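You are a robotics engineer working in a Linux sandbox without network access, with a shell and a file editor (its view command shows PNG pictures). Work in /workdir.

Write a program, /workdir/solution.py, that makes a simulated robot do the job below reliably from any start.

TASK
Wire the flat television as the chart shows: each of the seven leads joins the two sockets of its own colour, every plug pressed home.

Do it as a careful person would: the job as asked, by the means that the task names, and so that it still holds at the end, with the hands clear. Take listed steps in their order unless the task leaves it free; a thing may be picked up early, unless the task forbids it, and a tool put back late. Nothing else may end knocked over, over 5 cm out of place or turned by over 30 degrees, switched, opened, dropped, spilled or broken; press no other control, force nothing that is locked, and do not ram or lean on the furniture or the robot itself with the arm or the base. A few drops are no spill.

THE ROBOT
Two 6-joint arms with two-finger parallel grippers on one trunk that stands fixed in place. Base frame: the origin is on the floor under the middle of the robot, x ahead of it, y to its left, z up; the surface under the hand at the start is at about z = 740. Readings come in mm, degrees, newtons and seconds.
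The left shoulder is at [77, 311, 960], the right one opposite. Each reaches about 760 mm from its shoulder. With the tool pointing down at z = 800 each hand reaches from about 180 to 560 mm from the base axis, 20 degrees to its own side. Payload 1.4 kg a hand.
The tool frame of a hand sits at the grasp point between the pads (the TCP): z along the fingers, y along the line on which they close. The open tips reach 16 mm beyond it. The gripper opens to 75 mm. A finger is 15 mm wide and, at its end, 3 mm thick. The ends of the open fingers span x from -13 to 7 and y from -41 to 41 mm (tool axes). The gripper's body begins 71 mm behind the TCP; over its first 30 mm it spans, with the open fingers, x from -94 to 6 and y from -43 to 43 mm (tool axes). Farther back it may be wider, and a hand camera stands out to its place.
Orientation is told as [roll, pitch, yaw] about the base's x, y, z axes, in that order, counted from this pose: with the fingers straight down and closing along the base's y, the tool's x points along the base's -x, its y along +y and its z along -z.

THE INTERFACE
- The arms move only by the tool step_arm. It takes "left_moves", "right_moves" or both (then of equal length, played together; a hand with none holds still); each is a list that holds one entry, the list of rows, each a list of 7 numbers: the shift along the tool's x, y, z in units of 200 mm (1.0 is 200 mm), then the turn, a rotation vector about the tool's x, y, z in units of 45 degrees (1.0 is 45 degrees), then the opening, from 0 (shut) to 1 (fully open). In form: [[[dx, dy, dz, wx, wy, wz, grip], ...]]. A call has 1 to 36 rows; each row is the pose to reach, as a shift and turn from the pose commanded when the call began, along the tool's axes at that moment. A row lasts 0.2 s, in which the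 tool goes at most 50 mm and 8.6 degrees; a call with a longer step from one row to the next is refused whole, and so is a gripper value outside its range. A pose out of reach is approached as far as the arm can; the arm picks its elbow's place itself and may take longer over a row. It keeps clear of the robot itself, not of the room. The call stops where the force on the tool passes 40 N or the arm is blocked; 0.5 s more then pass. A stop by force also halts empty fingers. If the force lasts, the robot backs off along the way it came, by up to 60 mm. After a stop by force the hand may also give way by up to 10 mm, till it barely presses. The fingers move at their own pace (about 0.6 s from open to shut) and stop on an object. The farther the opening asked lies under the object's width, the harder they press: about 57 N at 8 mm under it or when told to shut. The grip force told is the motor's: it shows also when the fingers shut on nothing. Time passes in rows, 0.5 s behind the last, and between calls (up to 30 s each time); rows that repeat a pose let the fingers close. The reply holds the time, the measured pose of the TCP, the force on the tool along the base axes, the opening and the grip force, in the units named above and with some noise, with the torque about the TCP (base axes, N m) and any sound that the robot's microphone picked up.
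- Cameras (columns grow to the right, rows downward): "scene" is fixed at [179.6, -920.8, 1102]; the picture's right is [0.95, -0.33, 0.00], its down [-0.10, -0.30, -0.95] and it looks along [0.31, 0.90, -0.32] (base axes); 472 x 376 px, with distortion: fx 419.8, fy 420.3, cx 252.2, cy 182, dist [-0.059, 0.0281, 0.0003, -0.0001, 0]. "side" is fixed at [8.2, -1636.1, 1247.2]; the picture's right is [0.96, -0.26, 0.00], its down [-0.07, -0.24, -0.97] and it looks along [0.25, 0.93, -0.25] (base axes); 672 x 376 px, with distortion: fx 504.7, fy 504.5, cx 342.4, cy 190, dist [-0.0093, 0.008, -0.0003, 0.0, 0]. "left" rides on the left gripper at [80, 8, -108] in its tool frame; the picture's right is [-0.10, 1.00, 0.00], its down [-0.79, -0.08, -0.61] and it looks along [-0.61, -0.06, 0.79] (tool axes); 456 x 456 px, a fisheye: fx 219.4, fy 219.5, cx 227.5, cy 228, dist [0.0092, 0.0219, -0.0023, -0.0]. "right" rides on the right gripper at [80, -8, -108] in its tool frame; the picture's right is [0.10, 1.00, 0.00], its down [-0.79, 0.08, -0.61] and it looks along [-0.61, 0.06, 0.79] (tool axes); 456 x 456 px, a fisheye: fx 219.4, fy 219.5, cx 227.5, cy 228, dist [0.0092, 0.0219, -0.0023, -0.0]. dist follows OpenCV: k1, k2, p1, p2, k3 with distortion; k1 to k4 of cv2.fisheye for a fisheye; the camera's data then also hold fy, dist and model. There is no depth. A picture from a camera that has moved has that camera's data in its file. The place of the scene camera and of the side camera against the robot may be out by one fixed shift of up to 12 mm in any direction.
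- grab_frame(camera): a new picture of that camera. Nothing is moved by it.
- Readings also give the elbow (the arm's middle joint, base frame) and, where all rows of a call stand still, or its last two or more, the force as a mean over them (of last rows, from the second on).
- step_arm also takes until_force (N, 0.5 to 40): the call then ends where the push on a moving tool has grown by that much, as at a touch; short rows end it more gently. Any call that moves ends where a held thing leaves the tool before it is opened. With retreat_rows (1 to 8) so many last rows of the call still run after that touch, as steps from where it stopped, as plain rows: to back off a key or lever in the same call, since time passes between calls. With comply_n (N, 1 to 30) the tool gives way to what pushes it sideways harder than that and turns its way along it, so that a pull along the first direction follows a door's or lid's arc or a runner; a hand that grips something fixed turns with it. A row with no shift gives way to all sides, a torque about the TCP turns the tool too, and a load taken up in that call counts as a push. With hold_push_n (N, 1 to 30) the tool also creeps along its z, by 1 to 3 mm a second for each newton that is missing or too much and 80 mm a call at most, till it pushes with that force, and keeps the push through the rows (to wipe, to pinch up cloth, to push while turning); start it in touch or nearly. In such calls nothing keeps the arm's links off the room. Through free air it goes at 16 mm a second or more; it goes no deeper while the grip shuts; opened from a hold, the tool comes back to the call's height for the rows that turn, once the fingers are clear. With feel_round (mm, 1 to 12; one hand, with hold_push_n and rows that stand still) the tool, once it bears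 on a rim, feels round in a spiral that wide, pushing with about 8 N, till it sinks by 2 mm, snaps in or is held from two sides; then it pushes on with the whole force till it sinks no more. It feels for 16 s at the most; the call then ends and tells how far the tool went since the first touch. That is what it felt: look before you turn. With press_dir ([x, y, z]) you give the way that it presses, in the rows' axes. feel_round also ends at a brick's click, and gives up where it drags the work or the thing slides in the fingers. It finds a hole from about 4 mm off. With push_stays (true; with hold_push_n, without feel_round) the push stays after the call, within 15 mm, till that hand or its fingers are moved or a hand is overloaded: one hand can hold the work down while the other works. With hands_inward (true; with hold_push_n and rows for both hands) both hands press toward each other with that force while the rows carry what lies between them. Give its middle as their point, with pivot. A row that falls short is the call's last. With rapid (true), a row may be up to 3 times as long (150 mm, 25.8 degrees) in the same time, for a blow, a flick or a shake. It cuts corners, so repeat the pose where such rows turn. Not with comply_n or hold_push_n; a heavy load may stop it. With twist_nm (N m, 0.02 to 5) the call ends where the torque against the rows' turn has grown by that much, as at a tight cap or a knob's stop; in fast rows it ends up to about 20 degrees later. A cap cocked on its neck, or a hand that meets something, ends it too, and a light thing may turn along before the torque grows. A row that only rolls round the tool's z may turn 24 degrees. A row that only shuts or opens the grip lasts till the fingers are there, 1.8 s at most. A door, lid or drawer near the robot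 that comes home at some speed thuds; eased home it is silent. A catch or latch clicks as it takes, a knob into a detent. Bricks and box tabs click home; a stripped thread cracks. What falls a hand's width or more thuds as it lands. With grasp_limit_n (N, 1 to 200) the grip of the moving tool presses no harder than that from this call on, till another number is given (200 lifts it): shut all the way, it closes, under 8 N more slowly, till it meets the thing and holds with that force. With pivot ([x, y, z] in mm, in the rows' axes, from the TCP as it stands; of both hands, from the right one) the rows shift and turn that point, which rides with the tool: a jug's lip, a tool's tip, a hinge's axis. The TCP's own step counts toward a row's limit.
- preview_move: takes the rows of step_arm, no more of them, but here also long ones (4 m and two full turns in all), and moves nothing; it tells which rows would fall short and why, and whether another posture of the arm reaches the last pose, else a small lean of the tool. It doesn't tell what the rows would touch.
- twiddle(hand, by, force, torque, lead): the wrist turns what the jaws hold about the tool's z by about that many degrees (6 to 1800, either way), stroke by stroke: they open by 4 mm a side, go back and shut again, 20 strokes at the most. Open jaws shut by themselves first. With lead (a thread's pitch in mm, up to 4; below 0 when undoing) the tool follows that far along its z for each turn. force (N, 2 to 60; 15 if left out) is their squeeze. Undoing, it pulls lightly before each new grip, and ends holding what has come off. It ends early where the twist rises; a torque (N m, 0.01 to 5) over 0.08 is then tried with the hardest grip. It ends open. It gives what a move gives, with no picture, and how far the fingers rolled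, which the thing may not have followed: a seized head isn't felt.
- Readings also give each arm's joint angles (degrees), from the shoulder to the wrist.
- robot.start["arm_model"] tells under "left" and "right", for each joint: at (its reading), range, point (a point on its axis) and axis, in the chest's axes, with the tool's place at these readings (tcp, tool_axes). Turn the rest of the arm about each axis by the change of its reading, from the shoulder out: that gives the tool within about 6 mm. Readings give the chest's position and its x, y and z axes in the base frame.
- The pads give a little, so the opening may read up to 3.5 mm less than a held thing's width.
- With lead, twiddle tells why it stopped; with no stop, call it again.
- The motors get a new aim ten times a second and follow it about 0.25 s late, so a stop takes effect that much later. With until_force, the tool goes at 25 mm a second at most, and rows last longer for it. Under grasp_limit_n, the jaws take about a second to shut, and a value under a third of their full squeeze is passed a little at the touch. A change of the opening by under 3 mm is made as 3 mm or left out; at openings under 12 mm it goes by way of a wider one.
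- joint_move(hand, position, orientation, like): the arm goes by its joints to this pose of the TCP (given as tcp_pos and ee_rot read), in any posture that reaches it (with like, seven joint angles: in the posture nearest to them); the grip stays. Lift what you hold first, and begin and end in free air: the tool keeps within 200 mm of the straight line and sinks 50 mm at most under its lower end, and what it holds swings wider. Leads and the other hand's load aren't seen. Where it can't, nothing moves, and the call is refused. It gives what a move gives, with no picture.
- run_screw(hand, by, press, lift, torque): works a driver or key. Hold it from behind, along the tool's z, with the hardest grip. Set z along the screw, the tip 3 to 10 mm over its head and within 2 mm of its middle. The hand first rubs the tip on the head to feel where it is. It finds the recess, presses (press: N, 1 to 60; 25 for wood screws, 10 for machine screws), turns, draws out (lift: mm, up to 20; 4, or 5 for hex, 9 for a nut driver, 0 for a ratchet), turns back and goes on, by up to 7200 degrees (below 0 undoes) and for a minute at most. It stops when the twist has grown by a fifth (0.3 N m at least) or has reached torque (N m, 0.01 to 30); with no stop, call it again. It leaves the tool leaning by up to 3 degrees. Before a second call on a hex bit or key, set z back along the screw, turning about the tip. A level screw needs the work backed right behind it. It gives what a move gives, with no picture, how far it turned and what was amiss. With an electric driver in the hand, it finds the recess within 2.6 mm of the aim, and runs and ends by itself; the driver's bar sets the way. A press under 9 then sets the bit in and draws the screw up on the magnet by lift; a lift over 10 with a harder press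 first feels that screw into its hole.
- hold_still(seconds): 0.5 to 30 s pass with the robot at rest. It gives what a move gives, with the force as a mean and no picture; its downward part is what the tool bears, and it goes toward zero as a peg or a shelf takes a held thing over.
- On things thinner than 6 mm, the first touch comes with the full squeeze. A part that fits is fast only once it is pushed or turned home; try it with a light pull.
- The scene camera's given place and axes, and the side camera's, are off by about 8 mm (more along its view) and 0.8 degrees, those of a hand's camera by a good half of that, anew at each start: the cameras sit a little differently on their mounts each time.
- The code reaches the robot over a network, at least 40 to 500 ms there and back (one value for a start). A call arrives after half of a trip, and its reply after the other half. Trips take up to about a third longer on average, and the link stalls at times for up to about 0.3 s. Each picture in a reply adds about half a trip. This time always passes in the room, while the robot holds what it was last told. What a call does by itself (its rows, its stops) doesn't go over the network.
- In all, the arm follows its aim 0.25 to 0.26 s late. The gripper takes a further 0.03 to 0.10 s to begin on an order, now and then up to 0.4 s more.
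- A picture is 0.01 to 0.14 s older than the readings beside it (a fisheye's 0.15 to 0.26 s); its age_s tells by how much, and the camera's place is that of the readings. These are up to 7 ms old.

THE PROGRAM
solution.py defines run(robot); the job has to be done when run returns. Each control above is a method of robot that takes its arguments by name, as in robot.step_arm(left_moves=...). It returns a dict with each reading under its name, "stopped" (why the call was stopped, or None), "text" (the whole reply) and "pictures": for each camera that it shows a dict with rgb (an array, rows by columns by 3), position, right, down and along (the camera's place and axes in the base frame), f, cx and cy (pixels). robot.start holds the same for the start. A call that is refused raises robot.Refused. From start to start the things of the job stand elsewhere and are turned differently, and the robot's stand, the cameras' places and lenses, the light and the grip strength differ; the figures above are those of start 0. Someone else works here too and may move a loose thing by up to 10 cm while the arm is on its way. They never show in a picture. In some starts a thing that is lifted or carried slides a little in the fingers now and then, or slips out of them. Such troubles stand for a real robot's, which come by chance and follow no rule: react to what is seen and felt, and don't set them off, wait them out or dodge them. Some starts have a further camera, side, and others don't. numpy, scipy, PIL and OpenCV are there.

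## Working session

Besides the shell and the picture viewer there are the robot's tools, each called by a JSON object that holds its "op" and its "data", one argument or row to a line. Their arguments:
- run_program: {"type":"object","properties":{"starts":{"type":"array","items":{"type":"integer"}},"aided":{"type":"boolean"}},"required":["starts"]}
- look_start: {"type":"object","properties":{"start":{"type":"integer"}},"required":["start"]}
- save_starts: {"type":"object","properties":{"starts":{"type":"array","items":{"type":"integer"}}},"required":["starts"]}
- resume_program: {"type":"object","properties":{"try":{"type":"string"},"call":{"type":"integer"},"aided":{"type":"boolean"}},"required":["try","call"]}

Start 0 reads:
time_s: 0.0
left_tcp_pos: [265.9, 461.0, 1016.4]
left_ee_rot: [0.3, 0.5, 0.4]
left_force: [0.3, 0.4, -0.5]
left_wrist_torque: [-0.02, 0.0, -0.02]
left_finger_gap: 75.0
left_gripper_force: 0.0
left_joint angles: [-32.6, 6.2, 0.0, 89.8, 84.2, 90.5, -32.2]
left_elbow: [101.0, 326.1, 1222.1]
right_tcp_pos: [263.9, -467.1, 1015.1]
right_ee_rot: [-0.2, -0.1, -0.5]
right_force: [0.6, -0.9, -0.6]
right_wrist_torque: [-0.03, 0.03, 0.01]
right_finger_gap: 75.0
right_gripper_force: 0.0
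right_joint angles: [-34.0, 6.2, 0.0, 90.0, 83.6, 90.1, -33.4]
right_elbow: [100.0, -327.1, 1222.1]
chest position: [0.0, 0.0, 959.8]
chest axes: [[1.0, 0.0, 0.0], [0.0, 1.0, 0.0], [0.0, 0.0, 1.0]]
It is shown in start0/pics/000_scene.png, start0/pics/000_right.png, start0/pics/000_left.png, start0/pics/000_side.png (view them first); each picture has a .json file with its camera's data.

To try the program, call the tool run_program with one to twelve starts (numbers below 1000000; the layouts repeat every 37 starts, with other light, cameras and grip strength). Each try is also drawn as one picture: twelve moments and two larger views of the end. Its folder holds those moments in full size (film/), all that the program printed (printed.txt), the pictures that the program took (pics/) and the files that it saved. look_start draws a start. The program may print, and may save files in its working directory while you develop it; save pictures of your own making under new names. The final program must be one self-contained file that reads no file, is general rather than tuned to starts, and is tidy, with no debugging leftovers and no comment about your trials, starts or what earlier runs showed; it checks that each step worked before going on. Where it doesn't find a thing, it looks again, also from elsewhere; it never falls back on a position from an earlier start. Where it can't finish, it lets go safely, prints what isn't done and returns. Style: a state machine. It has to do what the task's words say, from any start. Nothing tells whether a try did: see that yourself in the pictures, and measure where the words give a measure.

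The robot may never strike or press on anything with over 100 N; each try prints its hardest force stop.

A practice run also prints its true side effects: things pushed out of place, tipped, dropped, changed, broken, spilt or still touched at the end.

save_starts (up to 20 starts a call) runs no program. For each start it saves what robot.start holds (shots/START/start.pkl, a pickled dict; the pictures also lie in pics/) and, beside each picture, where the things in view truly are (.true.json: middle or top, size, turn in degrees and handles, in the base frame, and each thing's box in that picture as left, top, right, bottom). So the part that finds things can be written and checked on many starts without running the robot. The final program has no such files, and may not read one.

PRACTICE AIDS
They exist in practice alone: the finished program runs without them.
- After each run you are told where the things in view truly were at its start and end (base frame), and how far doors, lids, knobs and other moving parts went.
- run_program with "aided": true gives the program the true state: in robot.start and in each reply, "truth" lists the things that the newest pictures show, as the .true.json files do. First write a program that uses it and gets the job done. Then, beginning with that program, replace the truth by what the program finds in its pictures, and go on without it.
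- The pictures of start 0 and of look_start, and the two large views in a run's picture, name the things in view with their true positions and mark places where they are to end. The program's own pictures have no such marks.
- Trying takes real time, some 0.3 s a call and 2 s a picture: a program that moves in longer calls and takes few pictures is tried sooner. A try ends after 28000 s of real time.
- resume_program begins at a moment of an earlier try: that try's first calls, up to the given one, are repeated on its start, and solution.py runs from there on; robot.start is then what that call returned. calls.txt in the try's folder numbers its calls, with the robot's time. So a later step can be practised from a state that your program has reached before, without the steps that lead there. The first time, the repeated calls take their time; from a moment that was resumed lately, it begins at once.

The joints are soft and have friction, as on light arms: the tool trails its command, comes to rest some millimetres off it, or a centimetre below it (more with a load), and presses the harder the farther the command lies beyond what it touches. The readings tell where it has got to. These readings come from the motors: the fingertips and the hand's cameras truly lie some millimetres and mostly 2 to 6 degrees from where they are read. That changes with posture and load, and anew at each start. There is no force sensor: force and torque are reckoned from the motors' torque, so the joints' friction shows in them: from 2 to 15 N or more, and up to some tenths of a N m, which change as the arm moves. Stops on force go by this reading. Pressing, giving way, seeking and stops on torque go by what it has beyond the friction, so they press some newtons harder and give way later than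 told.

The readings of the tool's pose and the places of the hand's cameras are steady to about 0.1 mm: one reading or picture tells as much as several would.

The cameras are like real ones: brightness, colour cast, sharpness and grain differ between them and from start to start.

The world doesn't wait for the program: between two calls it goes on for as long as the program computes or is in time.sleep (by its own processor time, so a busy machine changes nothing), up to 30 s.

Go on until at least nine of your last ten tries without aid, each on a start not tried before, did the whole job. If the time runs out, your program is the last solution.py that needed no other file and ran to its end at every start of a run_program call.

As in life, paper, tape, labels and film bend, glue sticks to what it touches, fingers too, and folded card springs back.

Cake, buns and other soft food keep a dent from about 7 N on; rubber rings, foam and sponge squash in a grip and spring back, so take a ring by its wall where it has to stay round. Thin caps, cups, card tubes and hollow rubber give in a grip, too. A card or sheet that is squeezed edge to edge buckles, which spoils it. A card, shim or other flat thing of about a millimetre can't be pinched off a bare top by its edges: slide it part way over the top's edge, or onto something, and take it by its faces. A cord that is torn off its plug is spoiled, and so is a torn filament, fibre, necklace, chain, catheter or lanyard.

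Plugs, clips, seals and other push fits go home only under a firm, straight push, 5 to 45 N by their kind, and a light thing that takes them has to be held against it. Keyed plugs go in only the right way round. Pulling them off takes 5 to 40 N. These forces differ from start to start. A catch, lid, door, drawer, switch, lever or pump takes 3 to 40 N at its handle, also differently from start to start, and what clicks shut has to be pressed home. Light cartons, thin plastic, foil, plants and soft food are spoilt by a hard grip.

```bash
cd /workdir; ls -laR . | head -50; cat start0/pics/*.json; nproc; free -g; python3 -c "import sys, numpy, scipy, cv2, PIL; print(sys.version, numpy.__version__, scipy.__version__, cv2.__version__, PIL.__version__)"
```

```text
.:
total 16
drwxr-xr-x  4 agent agent 4096 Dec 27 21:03 .
drwxr-xr-x 22 root  root  4096 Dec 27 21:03 ..
drwxr-xr-x  2 agent agent 4096 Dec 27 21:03 pics
drwxr-xr-x  3 agent agent 4096 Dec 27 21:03 start0

./pics:
total 8
drwxr-xr-x 2 agent agent 4096 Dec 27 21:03 .
drwxr-xr-x 4 agent agent 4096 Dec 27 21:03 ..

./start0:
total 12
drwxr-xr-x 3 agent agent 4096 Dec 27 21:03 .
drwxr-xr-x 4 agent agent 4096 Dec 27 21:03 ..
drwxr-xr-x 2 agent agent 4096 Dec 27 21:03 pics

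./start0/pics:
total 1176
drwxr-xr-x 2 agent agent   4096 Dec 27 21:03 .
drwxr-xr-x 3 agent agent   4096 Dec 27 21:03 ..
-rw-r--r-- 1 agent agent    271 Jan  1  1970 000_left.json
-rw-r--r-- 1 agent agent 313941 Jan  1  1970 000_left.png
-rw-r--r-- 1 agent agent    269 Jan  1  1970 000_right.json
-rw-r--r-- 1 agent agent 268570 Jan  1  1970 000_right.png
-rw-r--r-- 1 agent agent    274 Jan  1  1970 000_scene.json
-rw-r--r-- 1 agent agent 236383 Jan  1  1970 000_scene.png
-rw-r--r-- 1 agent agent    271 Jan  1  1970 000_side.json
-rw-r--r-- 1 agent agent 355924 Jan  1  1970 000_side.png
{"position": [186.5, 468.0, 1124.6], "right": [0.0917, 0.9958, 0.0057], "down": [0.7926, -0.0764, 0.6049], "along": [0.6028, -0.0509, -0.7963], "f": 219.4, "cx": 227.5, "cy": 228.0, "fy": 219.5, "dist": [0.0092, 0.0219, -0.0023, -0.0], "model": "fisheye", "age_s": 0.199}{"position": [183.3, -474.4, 1123.1], "right": [-0.088, 0.9961, -0.0012], "down": [0.7871, 0.0703, 0.6129], "along": [0.6105, 0.053, -0.7902], "f": 219.4, "cx": 227.5, "cy": 228.0, "fy": 219.5, "dist": [0.0092, 0.0219, -0.0023, -0.0], "model": "fisheye", "age_s": 0.18}{"position": [179.6, -920.8, 1102.0], "right": [0.9452, -0.3265, 0.0], "down": [-0.1038, -0.3005, -0.9481], "along": [0.3095, 0.8962, -0.318], "f": 419.8, "cx": 252.2, "cy": 182.0, "fy": 420.3, "dist": [-0.059, 0.0281, 0.0003, -0.0001, 0], "model": "radial", "age_s": 0.034}{"position": [8.2, -1636.1, 1247.2], "right": [0.9647, -0.2632, 0.0], "down": [-0.0658, -0.2411, -0.9683], "along": [0.2548, 0.9341, -0.2499], "f": 504.7, "cx": 342.4, "cy": 190.0, "fy": 504.5, "dist": [-0.0093, 0.008, -0.0003, 0.0, 0], "model": "radial", "age_s": 0.025}2
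               total        used        free      shared  buff/cache   available
Mem:               3           0           3           0           0           3
Swap:              0           0           0
3.13.15 (main, Aug  5 2026, 12:25:43) [GCC 15.3.0] 2.3.5 1.16.1 4.12.0 12.3.0
```

View /workdir/start0/pics/000_scene.png

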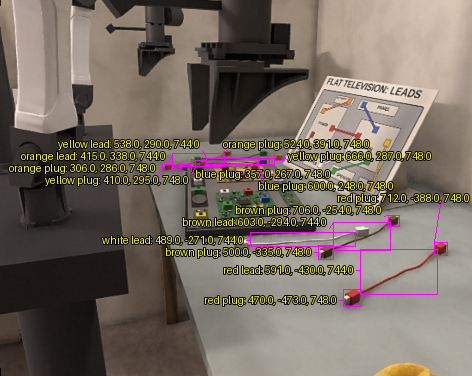

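View /workdir/start0/pics/000_right.png

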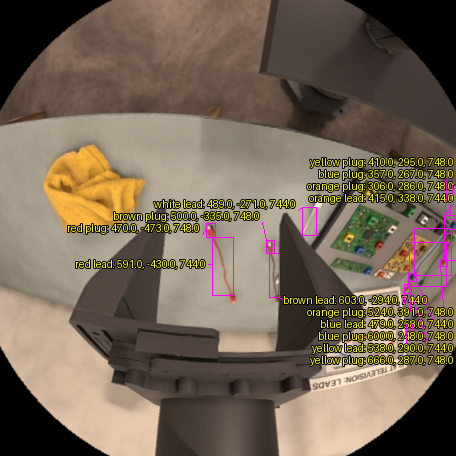

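View /workdir/start0/pics/000_left.png

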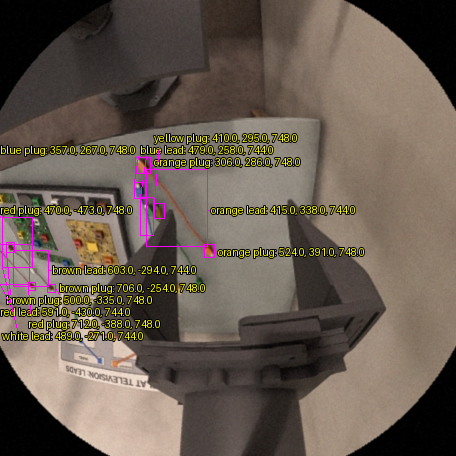

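View /workdir/start0/pics/000_side.png

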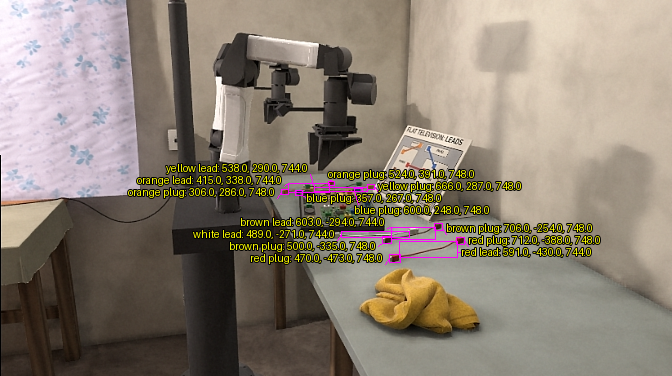

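{"op": "save_starts", "data": {
  "starts": [0,1,2,3,4,5,6,7,8,9,10,11,12,13,14,15,16,17,18,19]
}}

```text
shots/0: start.pkl, pics/000_scene.true.json, pics/000_right.true.json, pics/000_left.true.json, pics/000_side.true.json
shots/1: start.pkl, pics/000_scene.true.json, pics/000_right.true.json, pics/000_left.true.json, pics/000_side.true.json
shots/2: start.pkl, pics/000_scene.true.json, pics/000_right.true.json, pics/000_left.true.json, pics/000_side.true.json
shots/3: start.pkl, pics/000_scene.true.json, pics/000_right.true.json, pics/000_left.true.json, pics/000_side.true.json
shots/4: start.pkl, pics/000_scene.true.json, pics/000_right.true.json, pics/000_left.true.json, pics/000_side.true.json
shots/5: start.pkl, pics/000_scene.true.json, pics/000_right.true.json, pics/000_left.true.json, pics/000_side.true.json
shots/6: start.pkl, pics/000_scene.true.json, pics/000_right.true.json, pics/000_left.true.json, pics/000_side.true.json
shots/7: start.pkl, pics/000_scene.true.json, pics/000_right.true.json, pics/000_left.true.json, pics/000_side.true.json
shots/8: start.pkl, pics/000_scene.true.json, pics/000_right.true.json, pics/000_left.true.json, pics/000_side.true.json
shots/9: start.pkl, pics/000_scene.true.json, pics/000_right.true.json, pics/000_left.true.json, pics/000_side.true.json
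shots/10: start.pkl, pics/000_scene.true.json, pics/000_right.true.json, pics/000_left.true.json, pics/000_side.true.json
shots/11: start.pkl, pics/000_scene.true.json, pics/000_right.true.json, pics/000_left.true.json, pics/000_side.true.json
shots/12: start.pkl, pics/000_scene.true.json, pics/000_right.true.json, pics/000_left.true.json, pics/000_side.true.json
shots/13: start.pkl, pics/000_scene.true.json, pics/000_right.true.json, pics/000_left.true.json, pics/000_side.true.json
shots/14: start.pkl, pics/000_scene.true.json, pics/000_right.true.json, pics/000_left.true.json, pics/000_side.true.json
shots/15: start.pkl, pics/000_scene.true.json, pics/000_right.true.json, pics/000_left.true.json, pics/000_side.true.json
shots/16: start.pkl, pics/000_scene.true.json, pics/000_right.true.json, pics/000_left.true.json, pics/000_side.true.json
shots/17: start.pkl, pics/000_scene.true.json, pics/000_right.true.json, pics/000_left.true.json, pics/000_side.true.json
shots/18: start.pkl, pics/000_scene.true.json, pics/000_right.true.json, pics/000_left.true.json, pics/000_side.true.json
shots/19: start.pkl, pics/000_scene.true.json, pics/000_right.true.json, pics/000_left.true.json, pics/000_side.true.json
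```

```bash
cd /workdir; ls -la shots/0 shots/0/pics; for c in scene left right side; do echo; echo $c; python3 -c "
import json
d=json.load(open('shots/0/pics/000_$c.true.json'))
if isinstance(d,dict):
    for k,v in d.items(): 
        if isinstance(v,list):
            print(k)
            for e in v: print('  ',e)
        else: print(k,v)
else:
    for e in d: print(e)
"; done
python3 -c "
import pickle
d=pickle.load(open('shots/0/start.pkl','rb'))
for k,v in d.items():
    if k=='pictures':
        for c,p in v.items(): print(c,{a:(b.shape if hasattr(b,'shape') else b) for a,b in p.items()})
    else: print(k,repr(v))
"
```

```text
shots/0:
total 2496
drwxr-xr-x  3 agent agent    4096 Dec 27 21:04 .
drwxr-xr-x 22 agent agent    4096 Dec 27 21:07 ..
drwxr-xr-x  2 agent agent    4096 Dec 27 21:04 pics
-rw-r--r--  1 agent agent 2543478 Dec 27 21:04 start.pkl

shots/0/pics:
total 1176
drwxr-xr-x 2 agent agent   4096 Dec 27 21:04 .
drwxr-xr-x 3 agent agent   4096 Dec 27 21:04 ..
-rw-r--r-- 1 agent agent    271 Jan  1  1970 000_left.json
-rw-r--r-- 1 agent agent 311900 Jan  1  1970 000_left.png
-rw-r--r-- 1 agent agent   2883 Jan  1  1970 000_left.true.json
-rw-r--r-- 1 agent agent    269 Jan  1  1970 000_right.json
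-rw-r--r-- 1 agent agent 258012 Jan  1  1970 000_right.png
-rw-r--r-- 1 agent agent   2927 Jan  1  1970 000_right.true.json
-rw-r--r-- 1 agent agent    274 Jan  1  1970 000_scene.json
-rw-r--r-- 1 agent agent 225680 Jan  1  1970 000_scene.png
-rw-r--r-- 1 agent agent   2956 Jan  1  1970 000_scene.true.json
-rw-r--r-- 1 agent agent    271 Jan  1  1970 000_side.json
-rw-r--r-- 1 agent agent 356395 Jan  1  1970 000_side.png
-rw-r--r-- 1 agent agent   2927 Jan  1  1970 000_side.true.json

scene
time_s 0.0
things
   {'name': 'brown lead', 'centre': [603.0, -294.0, 744.0], 'corners': [[692.0, -260.0, 748.0], [515.0, -329.0, 748.0], [515.0, -329.0, 748.0], [692.0, -260.0, 748.0]], 'top_z': 748.0, 'box': [333, 222, 390, 250]}
   {'name': 'brown plug', 'centre': [500.0, -335.0, 748.0], 'size': [13.0, 16.0, 27.0], 'yaw': -69.0, 'tilt': 90, 'foot_top_z': [740.0, 756.0], 'box': [318, 245, 333, 259]}
   {'name': 'brown plug', 'centre': [706.0, -254.0, 748.0], 'size': [13.0, 16.0, 27.0], 'yaw': -69.0, 'tilt': 90, 'foot_top_z': [740.0, 756.0], 'box': [388, 215, 399, 226]}
   {'name': 'orange lead', 'centre': [415.0, 338.0, 744.0], 'corners': [[510.0, 384.0, 748.0], [320.0, 293.0, 748.0], [320.0, 293.0, 748.0], [510.0, 384.0, 748.0]], 'top_z': 748.0, 'box': [172, 153, 224, 166]}
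   {'name': 'orange plug', 'centre': [306.0, 286.0, 748.0], 'size': [13.0, 16.0, 27.0], 'yaw': -64.0, 'tilt': 90, 'foot_top_z': [740.0, 756.0], 'box': [162, 164, 172, 171]}
   {'name': 'orange plug', 'centre': [524.0, 391.0, 748.0], 'size': [13.0, 16.0, 27.0], 'yaw': -64.0, 'tilt': 90, 'foot_top_z': [740.0, 756.0], 'box': [223, 151, 231, 157]}
   {'name': 'red lead', 'centre': [591.0, -430.0, 744.0], 'corners': [[697.0, -393.0, 748.0], [485.0, -468.0, 748.0], [485.0, -468.0, 748.0], [697.0, -393.0, 748.0]], 'top_z': 748.0, 'box': [360, 249, 437, 294]}
   {'name': 'red plug', 'centre': [470.0, -473.0, 748.0], 'size': [13.0, 16.0, 27.0], 'yaw': -71.0, 'tilt': 90, 'foot_top_z': [740.0, 756.0], 'box': [343, 289, 361, 306]}
   {'name': 'red plug', 'centre': [712.0, -388.0, 748.0], 'size': [13.0, 16.0, 27.0], 'yaw': -71.0, 'tilt': 90, 'foot_top_z': [740.0, 756.0], 'box': [434, 242, 447, 255]}
   {'name': 'blue lead', 'centre': [479.0, 258.0, 744.0], 'corners': [[373.0, 266.0, 748.0], [373.0, 266.0, 748.0], [585.0, 249.0, 748.0], [585.0, 249.0, 748.0]], 'top_z': 748.0}
   {'name': 'blue plug', 'centre': [357.0, 267.0, 748.0], 'size': [13.0, 16.0, 27.0], 'yaw': -94.0, 'tilt': 90, 'foot_top_z': [740.0, 756.0], 'box': [180, 164, 191, 171]}
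   {'name': 'blue plug', 'centre': [600.0, 248.0, 748.0], 'size': [13.0, 16.0, 27.0], 'yaw': -94.0, 'tilt': 90, 'foot_top_z': [740.0, 756.0], 'box': [258, 159, 269, 165]}
   {'name': 'yellow lead', 'centre': [538.0, 290.0, 744.0], 'corners': [[425.0, 294.0, 748.0], [425.0, 294.0, 748.0], [650.0, 287.0, 748.0], [650.0, 287.0, 748.0]], 'top_z': 748.0, 'box': [206, 158, 274, 164]}
   {'name': 'yellow plug', 'centre': [410.0, 295.0, 748.0], 'size': [13.0, 16.0, 27.0], 'yaw': -92.0, 'tilt': 90, 'foot_top_z': [740.0, 756.0], 'box': [195, 160, 206, 166]}
   {'name': 'yellow plug', 'centre': [666.0, 287.0, 748.0], 'size': [13.0, 16.0, 27.0], 'yaw': -92.0, 'tilt': 90, 'foot_top_z': [740.0, 756.0], 'box': [274, 155, 284, 160]}
   {'name': 'white lead', 'centre': [489.0, -271.0, 744.0], 'corners': [[382.0, -263.0, 748.0], [382.0, -263.0, 748.0], [596.0, -279.0, 748.0], [596.0, -279.0, 748.0]], 'top_z': 748.0, 'box': [250, 232, 355, 246]}

left
time_s 0.0
things
   {'name': 'brown lead', 'centre': [603.0, -294.0, 744.0], 'corners': [[692.0, -260.0, 748.0], [515.0, -329.0, 748.0], [515.0, -329.0, 748.0], [692.0, -260.0, 748.0]], 'top_z': 748.0, 'box': [13, 250, 48, 286]}
   {'name': 'brown plug', 'centre': [500.0, -335.0, 748.0], 'size': [13.0, 16.0, 27.0], 'yaw': -69.0, 'tilt': 90, 'foot_top_z': [740.0, 756.0], 'box': [6, 242, 14, 252]}
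   {'name': 'brown plug', 'centre': [706.0, -254.0, 748.0], 'size': [13.0, 16.0, 27.0], 'yaw': -69.0, 'tilt': 90, 'foot_top_z': [740.0, 756.0], 'box': [47, 284, 55, 292]}
   {'name': 'orange lead', 'centre': [415.0, 338.0, 744.0], 'corners': [[510.0, 384.0, 748.0], [320.0, 293.0, 748.0], [320.0, 293.0, 748.0], [510.0, 384.0, 748.0]], 'top_z': 748.0, 'box': [146, 169, 207, 246]}
   {'name': 'orange plug', 'centre': [306.0, 286.0, 748.0], 'size': [13.0, 16.0, 27.0], 'yaw': -64.0, 'tilt': 90, 'foot_top_z': [740.0, 756.0], 'box': [135, 157, 150, 173]}
   {'name': 'orange plug', 'centre': [524.0, 391.0, 748.0], 'size': [13.0, 16.0, 27.0], 'yaw': -64.0, 'tilt': 90, 'foot_top_z': [740.0, 756.0], 'box': [204, 244, 214, 257]}
   {'name': 'red lead', 'centre': [591.0, -430.0, 744.0], 'corners': [[697.0, -393.0, 748.0], [485.0, -468.0, 748.0], [485.0, -468.0, 748.0], [697.0, -393.0, 748.0]], 'top_z': 748.0, 'box': [-9, 244, 29, 284]}
   {'name': 'red plug', 'centre': [470.0, -473.0, 748.0], 'size': [13.0, 16.0, 27.0], 'yaw': -71.0, 'tilt': 90, 'foot_top_z': [740.0, 756.0], 'box': [-15, 236, -8, 245]}
   {'name': 'red plug', 'centre': [712.0, -388.0, 748.0], 'size': [13.0, 16.0, 27.0], 'yaw': -71.0, 'tilt': 90, 'foot_top_z': [740.0, 756.0], 'box': [28, 282, 35, 290]}
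   {'name': 'blue lead', 'centre': [479.0, 258.0, 744.0], 'corners': [[373.0, 266.0, 748.0], [373.0, 266.0, 748.0], [585.0, 249.0, 748.0], [585.0, 249.0, 748.0]], 'top_z': 748.0, 'box': [140, 197, 153, 235]}
   {'name': 'blue plug', 'centre': [357.0, 267.0, 748.0], 'size': [13.0, 16.0, 27.0], 'yaw': -94.0, 'tilt': 90, 'foot_top_z': [740.0, 756.0], 'box': [134, 182, 145, 198]}
   {'name': 'blue plug', 'centre': [600.0, 248.0, 748.0], 'size': [13.0, 16.0, 27.0], 'yaw': -94.0, 'tilt': 90, 'foot_top_z': [740.0, 756.0]}
   {'name': 'yellow lead', 'centre': [538.0, 290.0, 744.0], 'corners': [[425.0, 294.0, 748.0], [425.0, 294.0, 748.0], [650.0, 287.0, 748.0], [650.0, 287.0, 748.0]], 'top_z': 748.0}
   {'name': 'yellow plug', 'centre': [410.0, 295.0, 748.0], 'size': [13.0, 16.0, 27.0], 'yaw': -92.0, 'tilt': 90, 'foot_top_z': [740.0, 756.0], 'box': [154, 203, 164, 218]}
   {'name': 'yellow plug', 'centre': [666.0, 287.0, 748.0], 'size': [13.0, 16.0, 27.0], 'yaw': -92.0, 'tilt': 90, 'foot_top_z': [740.0, 756.0]}
   {'name': 'white lead', 'centre': [489.0, -271.0, 744.0], 'corners': [[382.0, -263.0, 748.0], [382.0, -263.0, 748.0], [596.0, -279.0, 748.0], [596.0, -279.0, 748.0]], 'top_z': 748.0, 'box': [2, 217, 32, 267]}

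right
time_s 0.0
things
   {'name': 'brown lead', 'centre': [603.0, -294.0, 744.0], 'corners': [[692.0, -260.0, 748.0], [515.0, -329.0, 748.0], [515.0, -329.0, 748.0], [692.0, -260.0, 748.0]], 'top_z': 748.0, 'box': [269, 253, 279, 297]}
   {'name': 'brown plug', 'centre': [500.0, -335.0, 748.0], 'size': [13.0, 16.0, 27.0], 'yaw': -69.0, 'tilt': 90, 'foot_top_z': [740.0, 756.0], 'box': [266, 240, 274, 253]}
   {'name': 'brown plug', 'centre': [706.0, -254.0, 748.0], 'size': [13.0, 16.0, 27.0], 'yaw': -69.0, 'tilt': 90, 'foot_top_z': [740.0, 756.0]}
   {'name': 'orange lead', 'centre': [415.0, 338.0, 744.0], 'corners': [[510.0, 384.0, 748.0], [320.0, 293.0, 748.0], [320.0, 293.0, 748.0], [510.0, 384.0, 748.0]], 'top_z': 748.0, 'box': [444, 215, 463, 260]}
   {'name': 'orange plug', 'centre': [306.0, 286.0, 748.0], 'size': [13.0, 16.0, 27.0], 'yaw': -64.0, 'tilt': 90, 'foot_top_z': [740.0, 756.0], 'box': [460, 206, 468, 217]}
   {'name': 'orange plug', 'centre': [524.0, 391.0, 748.0], 'size': [13.0, 16.0, 27.0], 'yaw': -64.0, 'tilt': 90, 'foot_top_z': [740.0, 756.0], 'box': [440, 259, 447, 266]}
   {'name': 'red lead', 'centre': [591.0, -430.0, 744.0], 'corners': [[697.0, -393.0, 748.0], [485.0, -468.0, 748.0], [485.0, -468.0, 748.0], [697.0, -393.0, 748.0]], 'top_z': 748.0, 'box': [212, 237, 233, 295]}
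   {'name': 'red plug', 'centre': [470.0, -473.0, 748.0], 'size': [13.0, 16.0, 27.0], 'yaw': -71.0, 'tilt': 90, 'foot_top_z': [740.0, 756.0], 'box': [206, 223, 215, 237]}
   {'name': 'red plug', 'centre': [712.0, -388.0, 748.0], 'size': [13.0, 16.0, 27.0], 'yaw': -71.0, 'tilt': 90, 'foot_top_z': [740.0, 756.0]}
   {'name': 'blue lead', 'centre': [479.0, 258.0, 744.0], 'corners': [[373.0, 266.0, 748.0], [373.0, 266.0, 748.0], [585.0, 249.0, 748.0], [585.0, 249.0, 748.0]], 'top_z': 748.0, 'box': [414, 228, 451, 275]}
   {'name': 'blue plug', 'centre': [357.0, 267.0, 748.0], 'size': [13.0, 16.0, 27.0], 'yaw': -94.0, 'tilt': 90, 'foot_top_z': [740.0, 756.0], 'box': [449, 219, 457, 229]}
   {'name': 'blue plug', 'centre': [600.0, 248.0, 748.0], 'size': [13.0, 16.0, 27.0], 'yaw': -94.0, 'tilt': 90, 'foot_top_z': [740.0, 756.0], 'box': [408, 273, 416, 281]}
   {'name': 'yellow lead', 'centre': [538.0, 290.0, 744.0], 'corners': [[425.0, 294.0, 748.0], [425.0, 294.0, 748.0], [650.0, 287.0, 748.0], [650.0, 287.0, 748.0]], 'top_z': 748.0, 'box': [409, 242, 446, 286]}
   {'name': 'yellow plug', 'centre': [410.0, 295.0, 748.0], 'size': [13.0, 16.0, 27.0], 'yaw': -92.0, 'tilt': 90, 'foot_top_z': [740.0, 756.0], 'box': [444, 233, 451, 243]}
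   {'name': 'yellow plug', 'centre': [666.0, 287.0, 748.0], 'size': [13.0, 16.0, 27.0], 'yaw': -92.0, 'tilt': 90, 'foot_top_z': [740.0, 756.0], 'box': [404, 284, 411, 293]}
   {'name': 'white lead', 'centre': [489.0, -271.0, 744.0], 'corners': [[382.0, -263.0, 748.0], [382.0, -263.0, 748.0], [596.0, -279.0, 748.0], [596.0, -279.0, 748.0]], 'top_z': 748.0, 'box': [302, 207, 316, 235]}

side
time_s 0.0
things
   {'name': 'brown lead', 'centre': [603.0, -294.0, 744.0], 'corners': [[692.0, -260.0, 748.0], [515.0, -329.0, 748.0], [515.0, -329.0, 748.0], [692.0, -260.0, 748.0]], 'top_z': 748.0, 'box': [391, 227, 435, 239]}
   {'name': 'brown plug', 'centre': [500.0, -335.0, 748.0], 'size': [13.0, 16.0, 27.0], 'yaw': -69.0, 'tilt': 90, 'foot_top_z': [740.0, 756.0], 'box': [382, 236, 391, 243]}
   {'name': 'brown plug', 'centre': [706.0, -254.0, 748.0], 'size': [13.0, 16.0, 27.0], 'yaw': -69.0, 'tilt': 90, 'foot_top_z': [740.0, 756.0], 'box': [434, 223, 442, 230]}
   {'name': 'orange lead', 'centre': [415.0, 338.0, 744.0], 'corners': [[510.0, 384.0, 748.0], [320.0, 293.0, 748.0], [320.0, 293.0, 748.0], [510.0, 384.0, 748.0]], 'top_z': 748.0, 'box': [288, 183, 329, 192]}
   {'name': 'orange plug', 'centre': [306.0, 286.0, 748.0], 'size': [13.0, 16.0, 27.0], 'yaw': -64.0, 'tilt': 90, 'foot_top_z': [740.0, 756.0], 'box': [281, 189, 288, 194]}
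   {'name': 'orange plug', 'centre': [524.0, 391.0, 748.0], 'size': [13.0, 16.0, 27.0], 'yaw': -64.0, 'tilt': 90, 'foot_top_z': [740.0, 756.0], 'box': [328, 181, 334, 185]}
   {'name': 'red lead', 'centre': [591.0, -430.0, 744.0], 'corners': [[697.0, -393.0, 748.0], [485.0, -468.0, 748.0], [485.0, -468.0, 748.0], [697.0, -393.0, 748.0]], 'top_z': 748.0, 'box': [399, 241, 457, 257]}
   {'name': 'red plug', 'centre': [470.0, -473.0, 748.0], 'size': [13.0, 16.0, 27.0], 'yaw': -71.0, 'tilt': 90, 'foot_top_z': [740.0, 756.0], 'box': [389, 254, 400, 262]}
   {'name': 'red plug', 'centre': [712.0, -388.0, 748.0], 'size': [13.0, 16.0, 27.0], 'yaw': -71.0, 'tilt': 90, 'foot_top_z': [740.0, 756.0], 'box': [456, 237, 464, 244]}
   {'name': 'blue lead', 'centre': [479.0, 258.0, 744.0], 'corners': [[373.0, 266.0, 748.0], [373.0, 266.0, 748.0], [585.0, 249.0, 748.0], [585.0, 249.0, 748.0]], 'top_z': 748.0}
   {'name': 'blue plug', 'centre': [357.0, 267.0, 748.0], 'size': [13.0, 16.0, 27.0], 'yaw': -94.0, 'tilt': 90, 'foot_top_z': [740.0, 756.0], 'box': [295, 190, 302, 195]}
   {'name': 'blue plug', 'centre': [600.0, 248.0, 748.0], 'size': [13.0, 16.0, 27.0], 'yaw': -94.0, 'tilt': 90, 'foot_top_z': [740.0, 756.0], 'box': [354, 188, 362, 191]}
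   {'name': 'yellow lead', 'centre': [538.0, 290.0, 744.0], 'corners': [[425.0, 294.0, 748.0], [425.0, 294.0, 748.0], [650.0, 287.0, 748.0], [650.0, 287.0, 748.0]], 'top_z': 748.0, 'box': [314, 187, 367, 191]}
   {'name': 'yellow plug', 'centre': [410.0, 295.0, 748.0], 'size': [13.0, 16.0, 27.0], 'yaw': -92.0, 'tilt': 90, 'foot_top_z': [740.0, 756.0]}
   {'name': 'yellow plug', 'centre': [666.0, 287.0, 748.0], 'size': [13.0, 16.0, 27.0], 'yaw': -92.0, 'tilt': 90, 'foot_top_z': [740.0, 756.0], 'box': [367, 184, 374, 189]}
   {'name': 'white lead', 'centre': [489.0, -271.0, 744.0], 'corners': [[382.0, -263.0, 748.0], [382.0, -263.0, 748.0], [596.0, -279.0, 748.0], [596.0, -279.0, 748.0]], 'top_z': 748.0, 'box': [341, 231, 409, 237]}
stopped None
text 'time_s: 0.0\nleft_tcp_pos: [265.9, 461.0, 1016.4]\nleft_ee_rot: [0.3, 0.5, 0.4]\nleft_force: [0.3, 0.4, -0.5]\nleft_wrist_torque: [-0.02, 0.0, -0.02]\nleft_finger_gap: 75.0\nleft_gripper_force: 0.0\nleft_joint angles: [-32.6, 6.2, 0.0, 89.8, 84.2, 90.5, -32.2]\nleft_elbow: [101.0, 326.1, 1222.1]\nright_tcp_pos: [263.9, -467.1, 1015.1]\nright_ee_rot: [-0.2, -0.1, -0.5]\nright_force: [0.6, -0.9, -0.6]\nright_wrist_torque: [-0.03, 0.03, 0.01]\nright_finger_gap: 75.0\nright_gripper_force: 0.0\nright_joint angles: [-34.0, 6.2, 0.0, 90.0, 83.6, 90.1, -33.4]\nright_elbow: [100.0, -327.1, 1222.1]\nchest position: [0.0, 0.0, 959.8]\nchest axes: [[1.0, 0.0, 0.0], [0.0, 1.0, 0.0], [0.0, 0.0, 1.0]]'
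time_s 0.0
left_tcp_pos [265.9, 461.0, 1016.4]
left_ee_rot [0.3, 0.5, 0.4]
left_force [0.3, 0.4, -0.5]
left_wrist_torque [-0.02, 0.0, -0.02]
left_finger_gap 75.0
left_gripper_force 0.0
left_joint angles [-32.6, 6.2, 0.0, 89.8, 84.2, 90.5, -32.2]
left_elbow [101.0, 326.1, 1222.1]
right_tcp_pos [263.9, -467.1, 1015.1]
right_ee_rot [-0.2, -0.1, -0.5]
right_force [0.6, -0.9, -0.6]
right_wrist_torque [-0.03, 0.03, 0.01]
right_finger_gap 75.0
right_gripper_force 0.0
right_joint angles [-34.0, 6.2, 0.0, 90.0, 83.6, 90.1, -33.4]
right_elbow [100.0, -327.1, 1222.1]
chest position [0.0, 0.0, 959.8]
chest axes [[1.0, 0.0, 0.0], [0.0, 1.0, 0.0], [0.0, 0.0, 1.0]]
scene {'position': (3,), 'right': (3,), 'down': (3,), 'along': (3,), 'f': 419.8, 'cx': 252.2, 'cy': 182.0, 'fy': 420.3, 'dist': (5,), 'model': 'radial', 'age_s': 0.034, 'rgb': (376, 472, 3)}
right {'position': (3,), 'right': (3,), 'down': (3,), 'along': (3,), 'f': 219.4, 'cx': 227.5, 'cy': 228.0, 'fy': 219.5, 'dist': (4,), 'model': 'fisheye', 'age_s': 0.18, 'rgb': (456, 456, 3)}
left {'position': (3,), 'right': (3,), 'down': (3,), 'along': (3,), 'f': 219.4, 'cx': 227.5, 'cy': 228.0, 'fy': 219.5, 'dist': (4,), 'model': 'fisheye', 'age_s': 0.199, 'rgb': (456, 456, 3)}
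side {'position': (3,), 'right': (3,), 'down': (3,), 'along': (3,), 'f': 504.7, 'cx': 342.4, 'cy': 190.0, 'fy': 504.5, 'dist': (5,), 'model': 'radial', 'age_s': 0.025, 'rgb': (376, 672, 3)}
arm_model {'left': {'at': [-32.57, 6.23, 0.0, 89.84, 84.18, 90.51, -32.21], 'range': [[-148.0, 173.0], [-88.0, 118.0], [0.0, 0.0], [2.0, 175.0], [-88.0, 88.0], [2.0, 178.0], [-118.0, 118.0]], 'point': [[60.0, 300.0, -40.9], [76.9, 310.7, 0.0], [76.9, 310.7, 0.0], [101.0, 326.2, 262.4], [311.7, 460.7, 296.2], [344.7, 481.8, 222.0], [311.1, 460.8, 186.9]], 'axis': [[0.0, 0.0, -1.0], [-0.5383, 0.8427, 0.0], [0.0, 0.0, 0.0], [-0.5383, 0.8427, 0.0], [-0.5383, 0.8427, 0.0], [0.8427, 0.5383, -0.0044], [0.0085, -0.0051, 1.0]], 'slides': [False, False, False, False, False, False, False], 'tcp': [266.0, 461.2, 56.3], 'tool_axes': [[-0.9999, -0.0063, 0.0084], [-0.0063, 1.0, 0.0052], [-0.0085, 0.0051, -1.0]]}, 'right': {'at': [-33.98, 6.19, 0.0, 90.02, 83.64, 90.1, -33.45], 'range': [[-148.0, 173.0], [-88.0, 118.0], [0.0, 0.0], [2.0, 175.0], [-88.0, 88.0], [2.0, 178.0], [-118.0, 118.0]], 'point': [[60.0, -300.0, -40.9], [76.6, -311.2, 0.0], [76.6, -311.2, 0.0], [100.2, -327.1, 262.5], [307.6, -466.8, 295.6], [340.5, -489.0, 221.7], [307.8, -467.0, 186.3]], 'axis': [[0.0, 0.0, 1.0], [0.5588, 0.8293, 0.0], [0.0, 0.0, 0.0], [0.5588, 0.8293, 0.0], [0.5588, 0.8293, 0.0], [-0.8293, 0.5588, -0.0024], [0.001, -0.0029, -1.0]], 'slides': [False, False, False, False, False, False, False], 'tcp': [263.9, -467.0, 55.2], 'tool_axes': [[-1.0, 0.0092, -0.001], [0.0092, 1.0, -0.0029], [0.001, -0.0029, -1.0]]}}
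```

```bash
cd /workdir; mkdir -p v; cat > up.py <<'E'
import sys, cv2, numpy as np
# usage: up.py out scale file[:x0,y0,x1,y1] ...
out=sys.argv[1]; s=float(sys.argv[2]); ims=[]
for a in sys.argv[3:]:
    f,*c=a.split(':'); im=cv2.imread(f)
    if c:
        x0,y0,x1,y1=map(int,c[0].split(',')); im=im[y0:y1,x0:x1]
    ims.append(cv2.resize(im,None,fx=s,fy=s,interpolation=cv2.INTER_CUBIC))
import os
n=int(os.environ.get('N',len(ims)))
h=max(i.shape[0] for i in ims); w=max(i.shape[1] for i in ims)
ims=[cv2.copyMakeBorder(i,0,h-i.shape[0],0,w-i.shape[1],cv2.BORDER_CONSTANT) for i in ims]
while len(ims)%n: ims.append(np.zeros_like(ims[0]))
cv2.imwrite(out,np.vstack([np.hstack(ims[i:i+n]) for i in range(0,len(ims),n)]))
E
python3 up.py v/a.png 4 shots/0/pics/000_scene.png:140,60,472,330
python3 up.py v/b.png 2 shots/0/pics/000_left.png shots/0/pics/000_right.png
```

```text
(no output)
```

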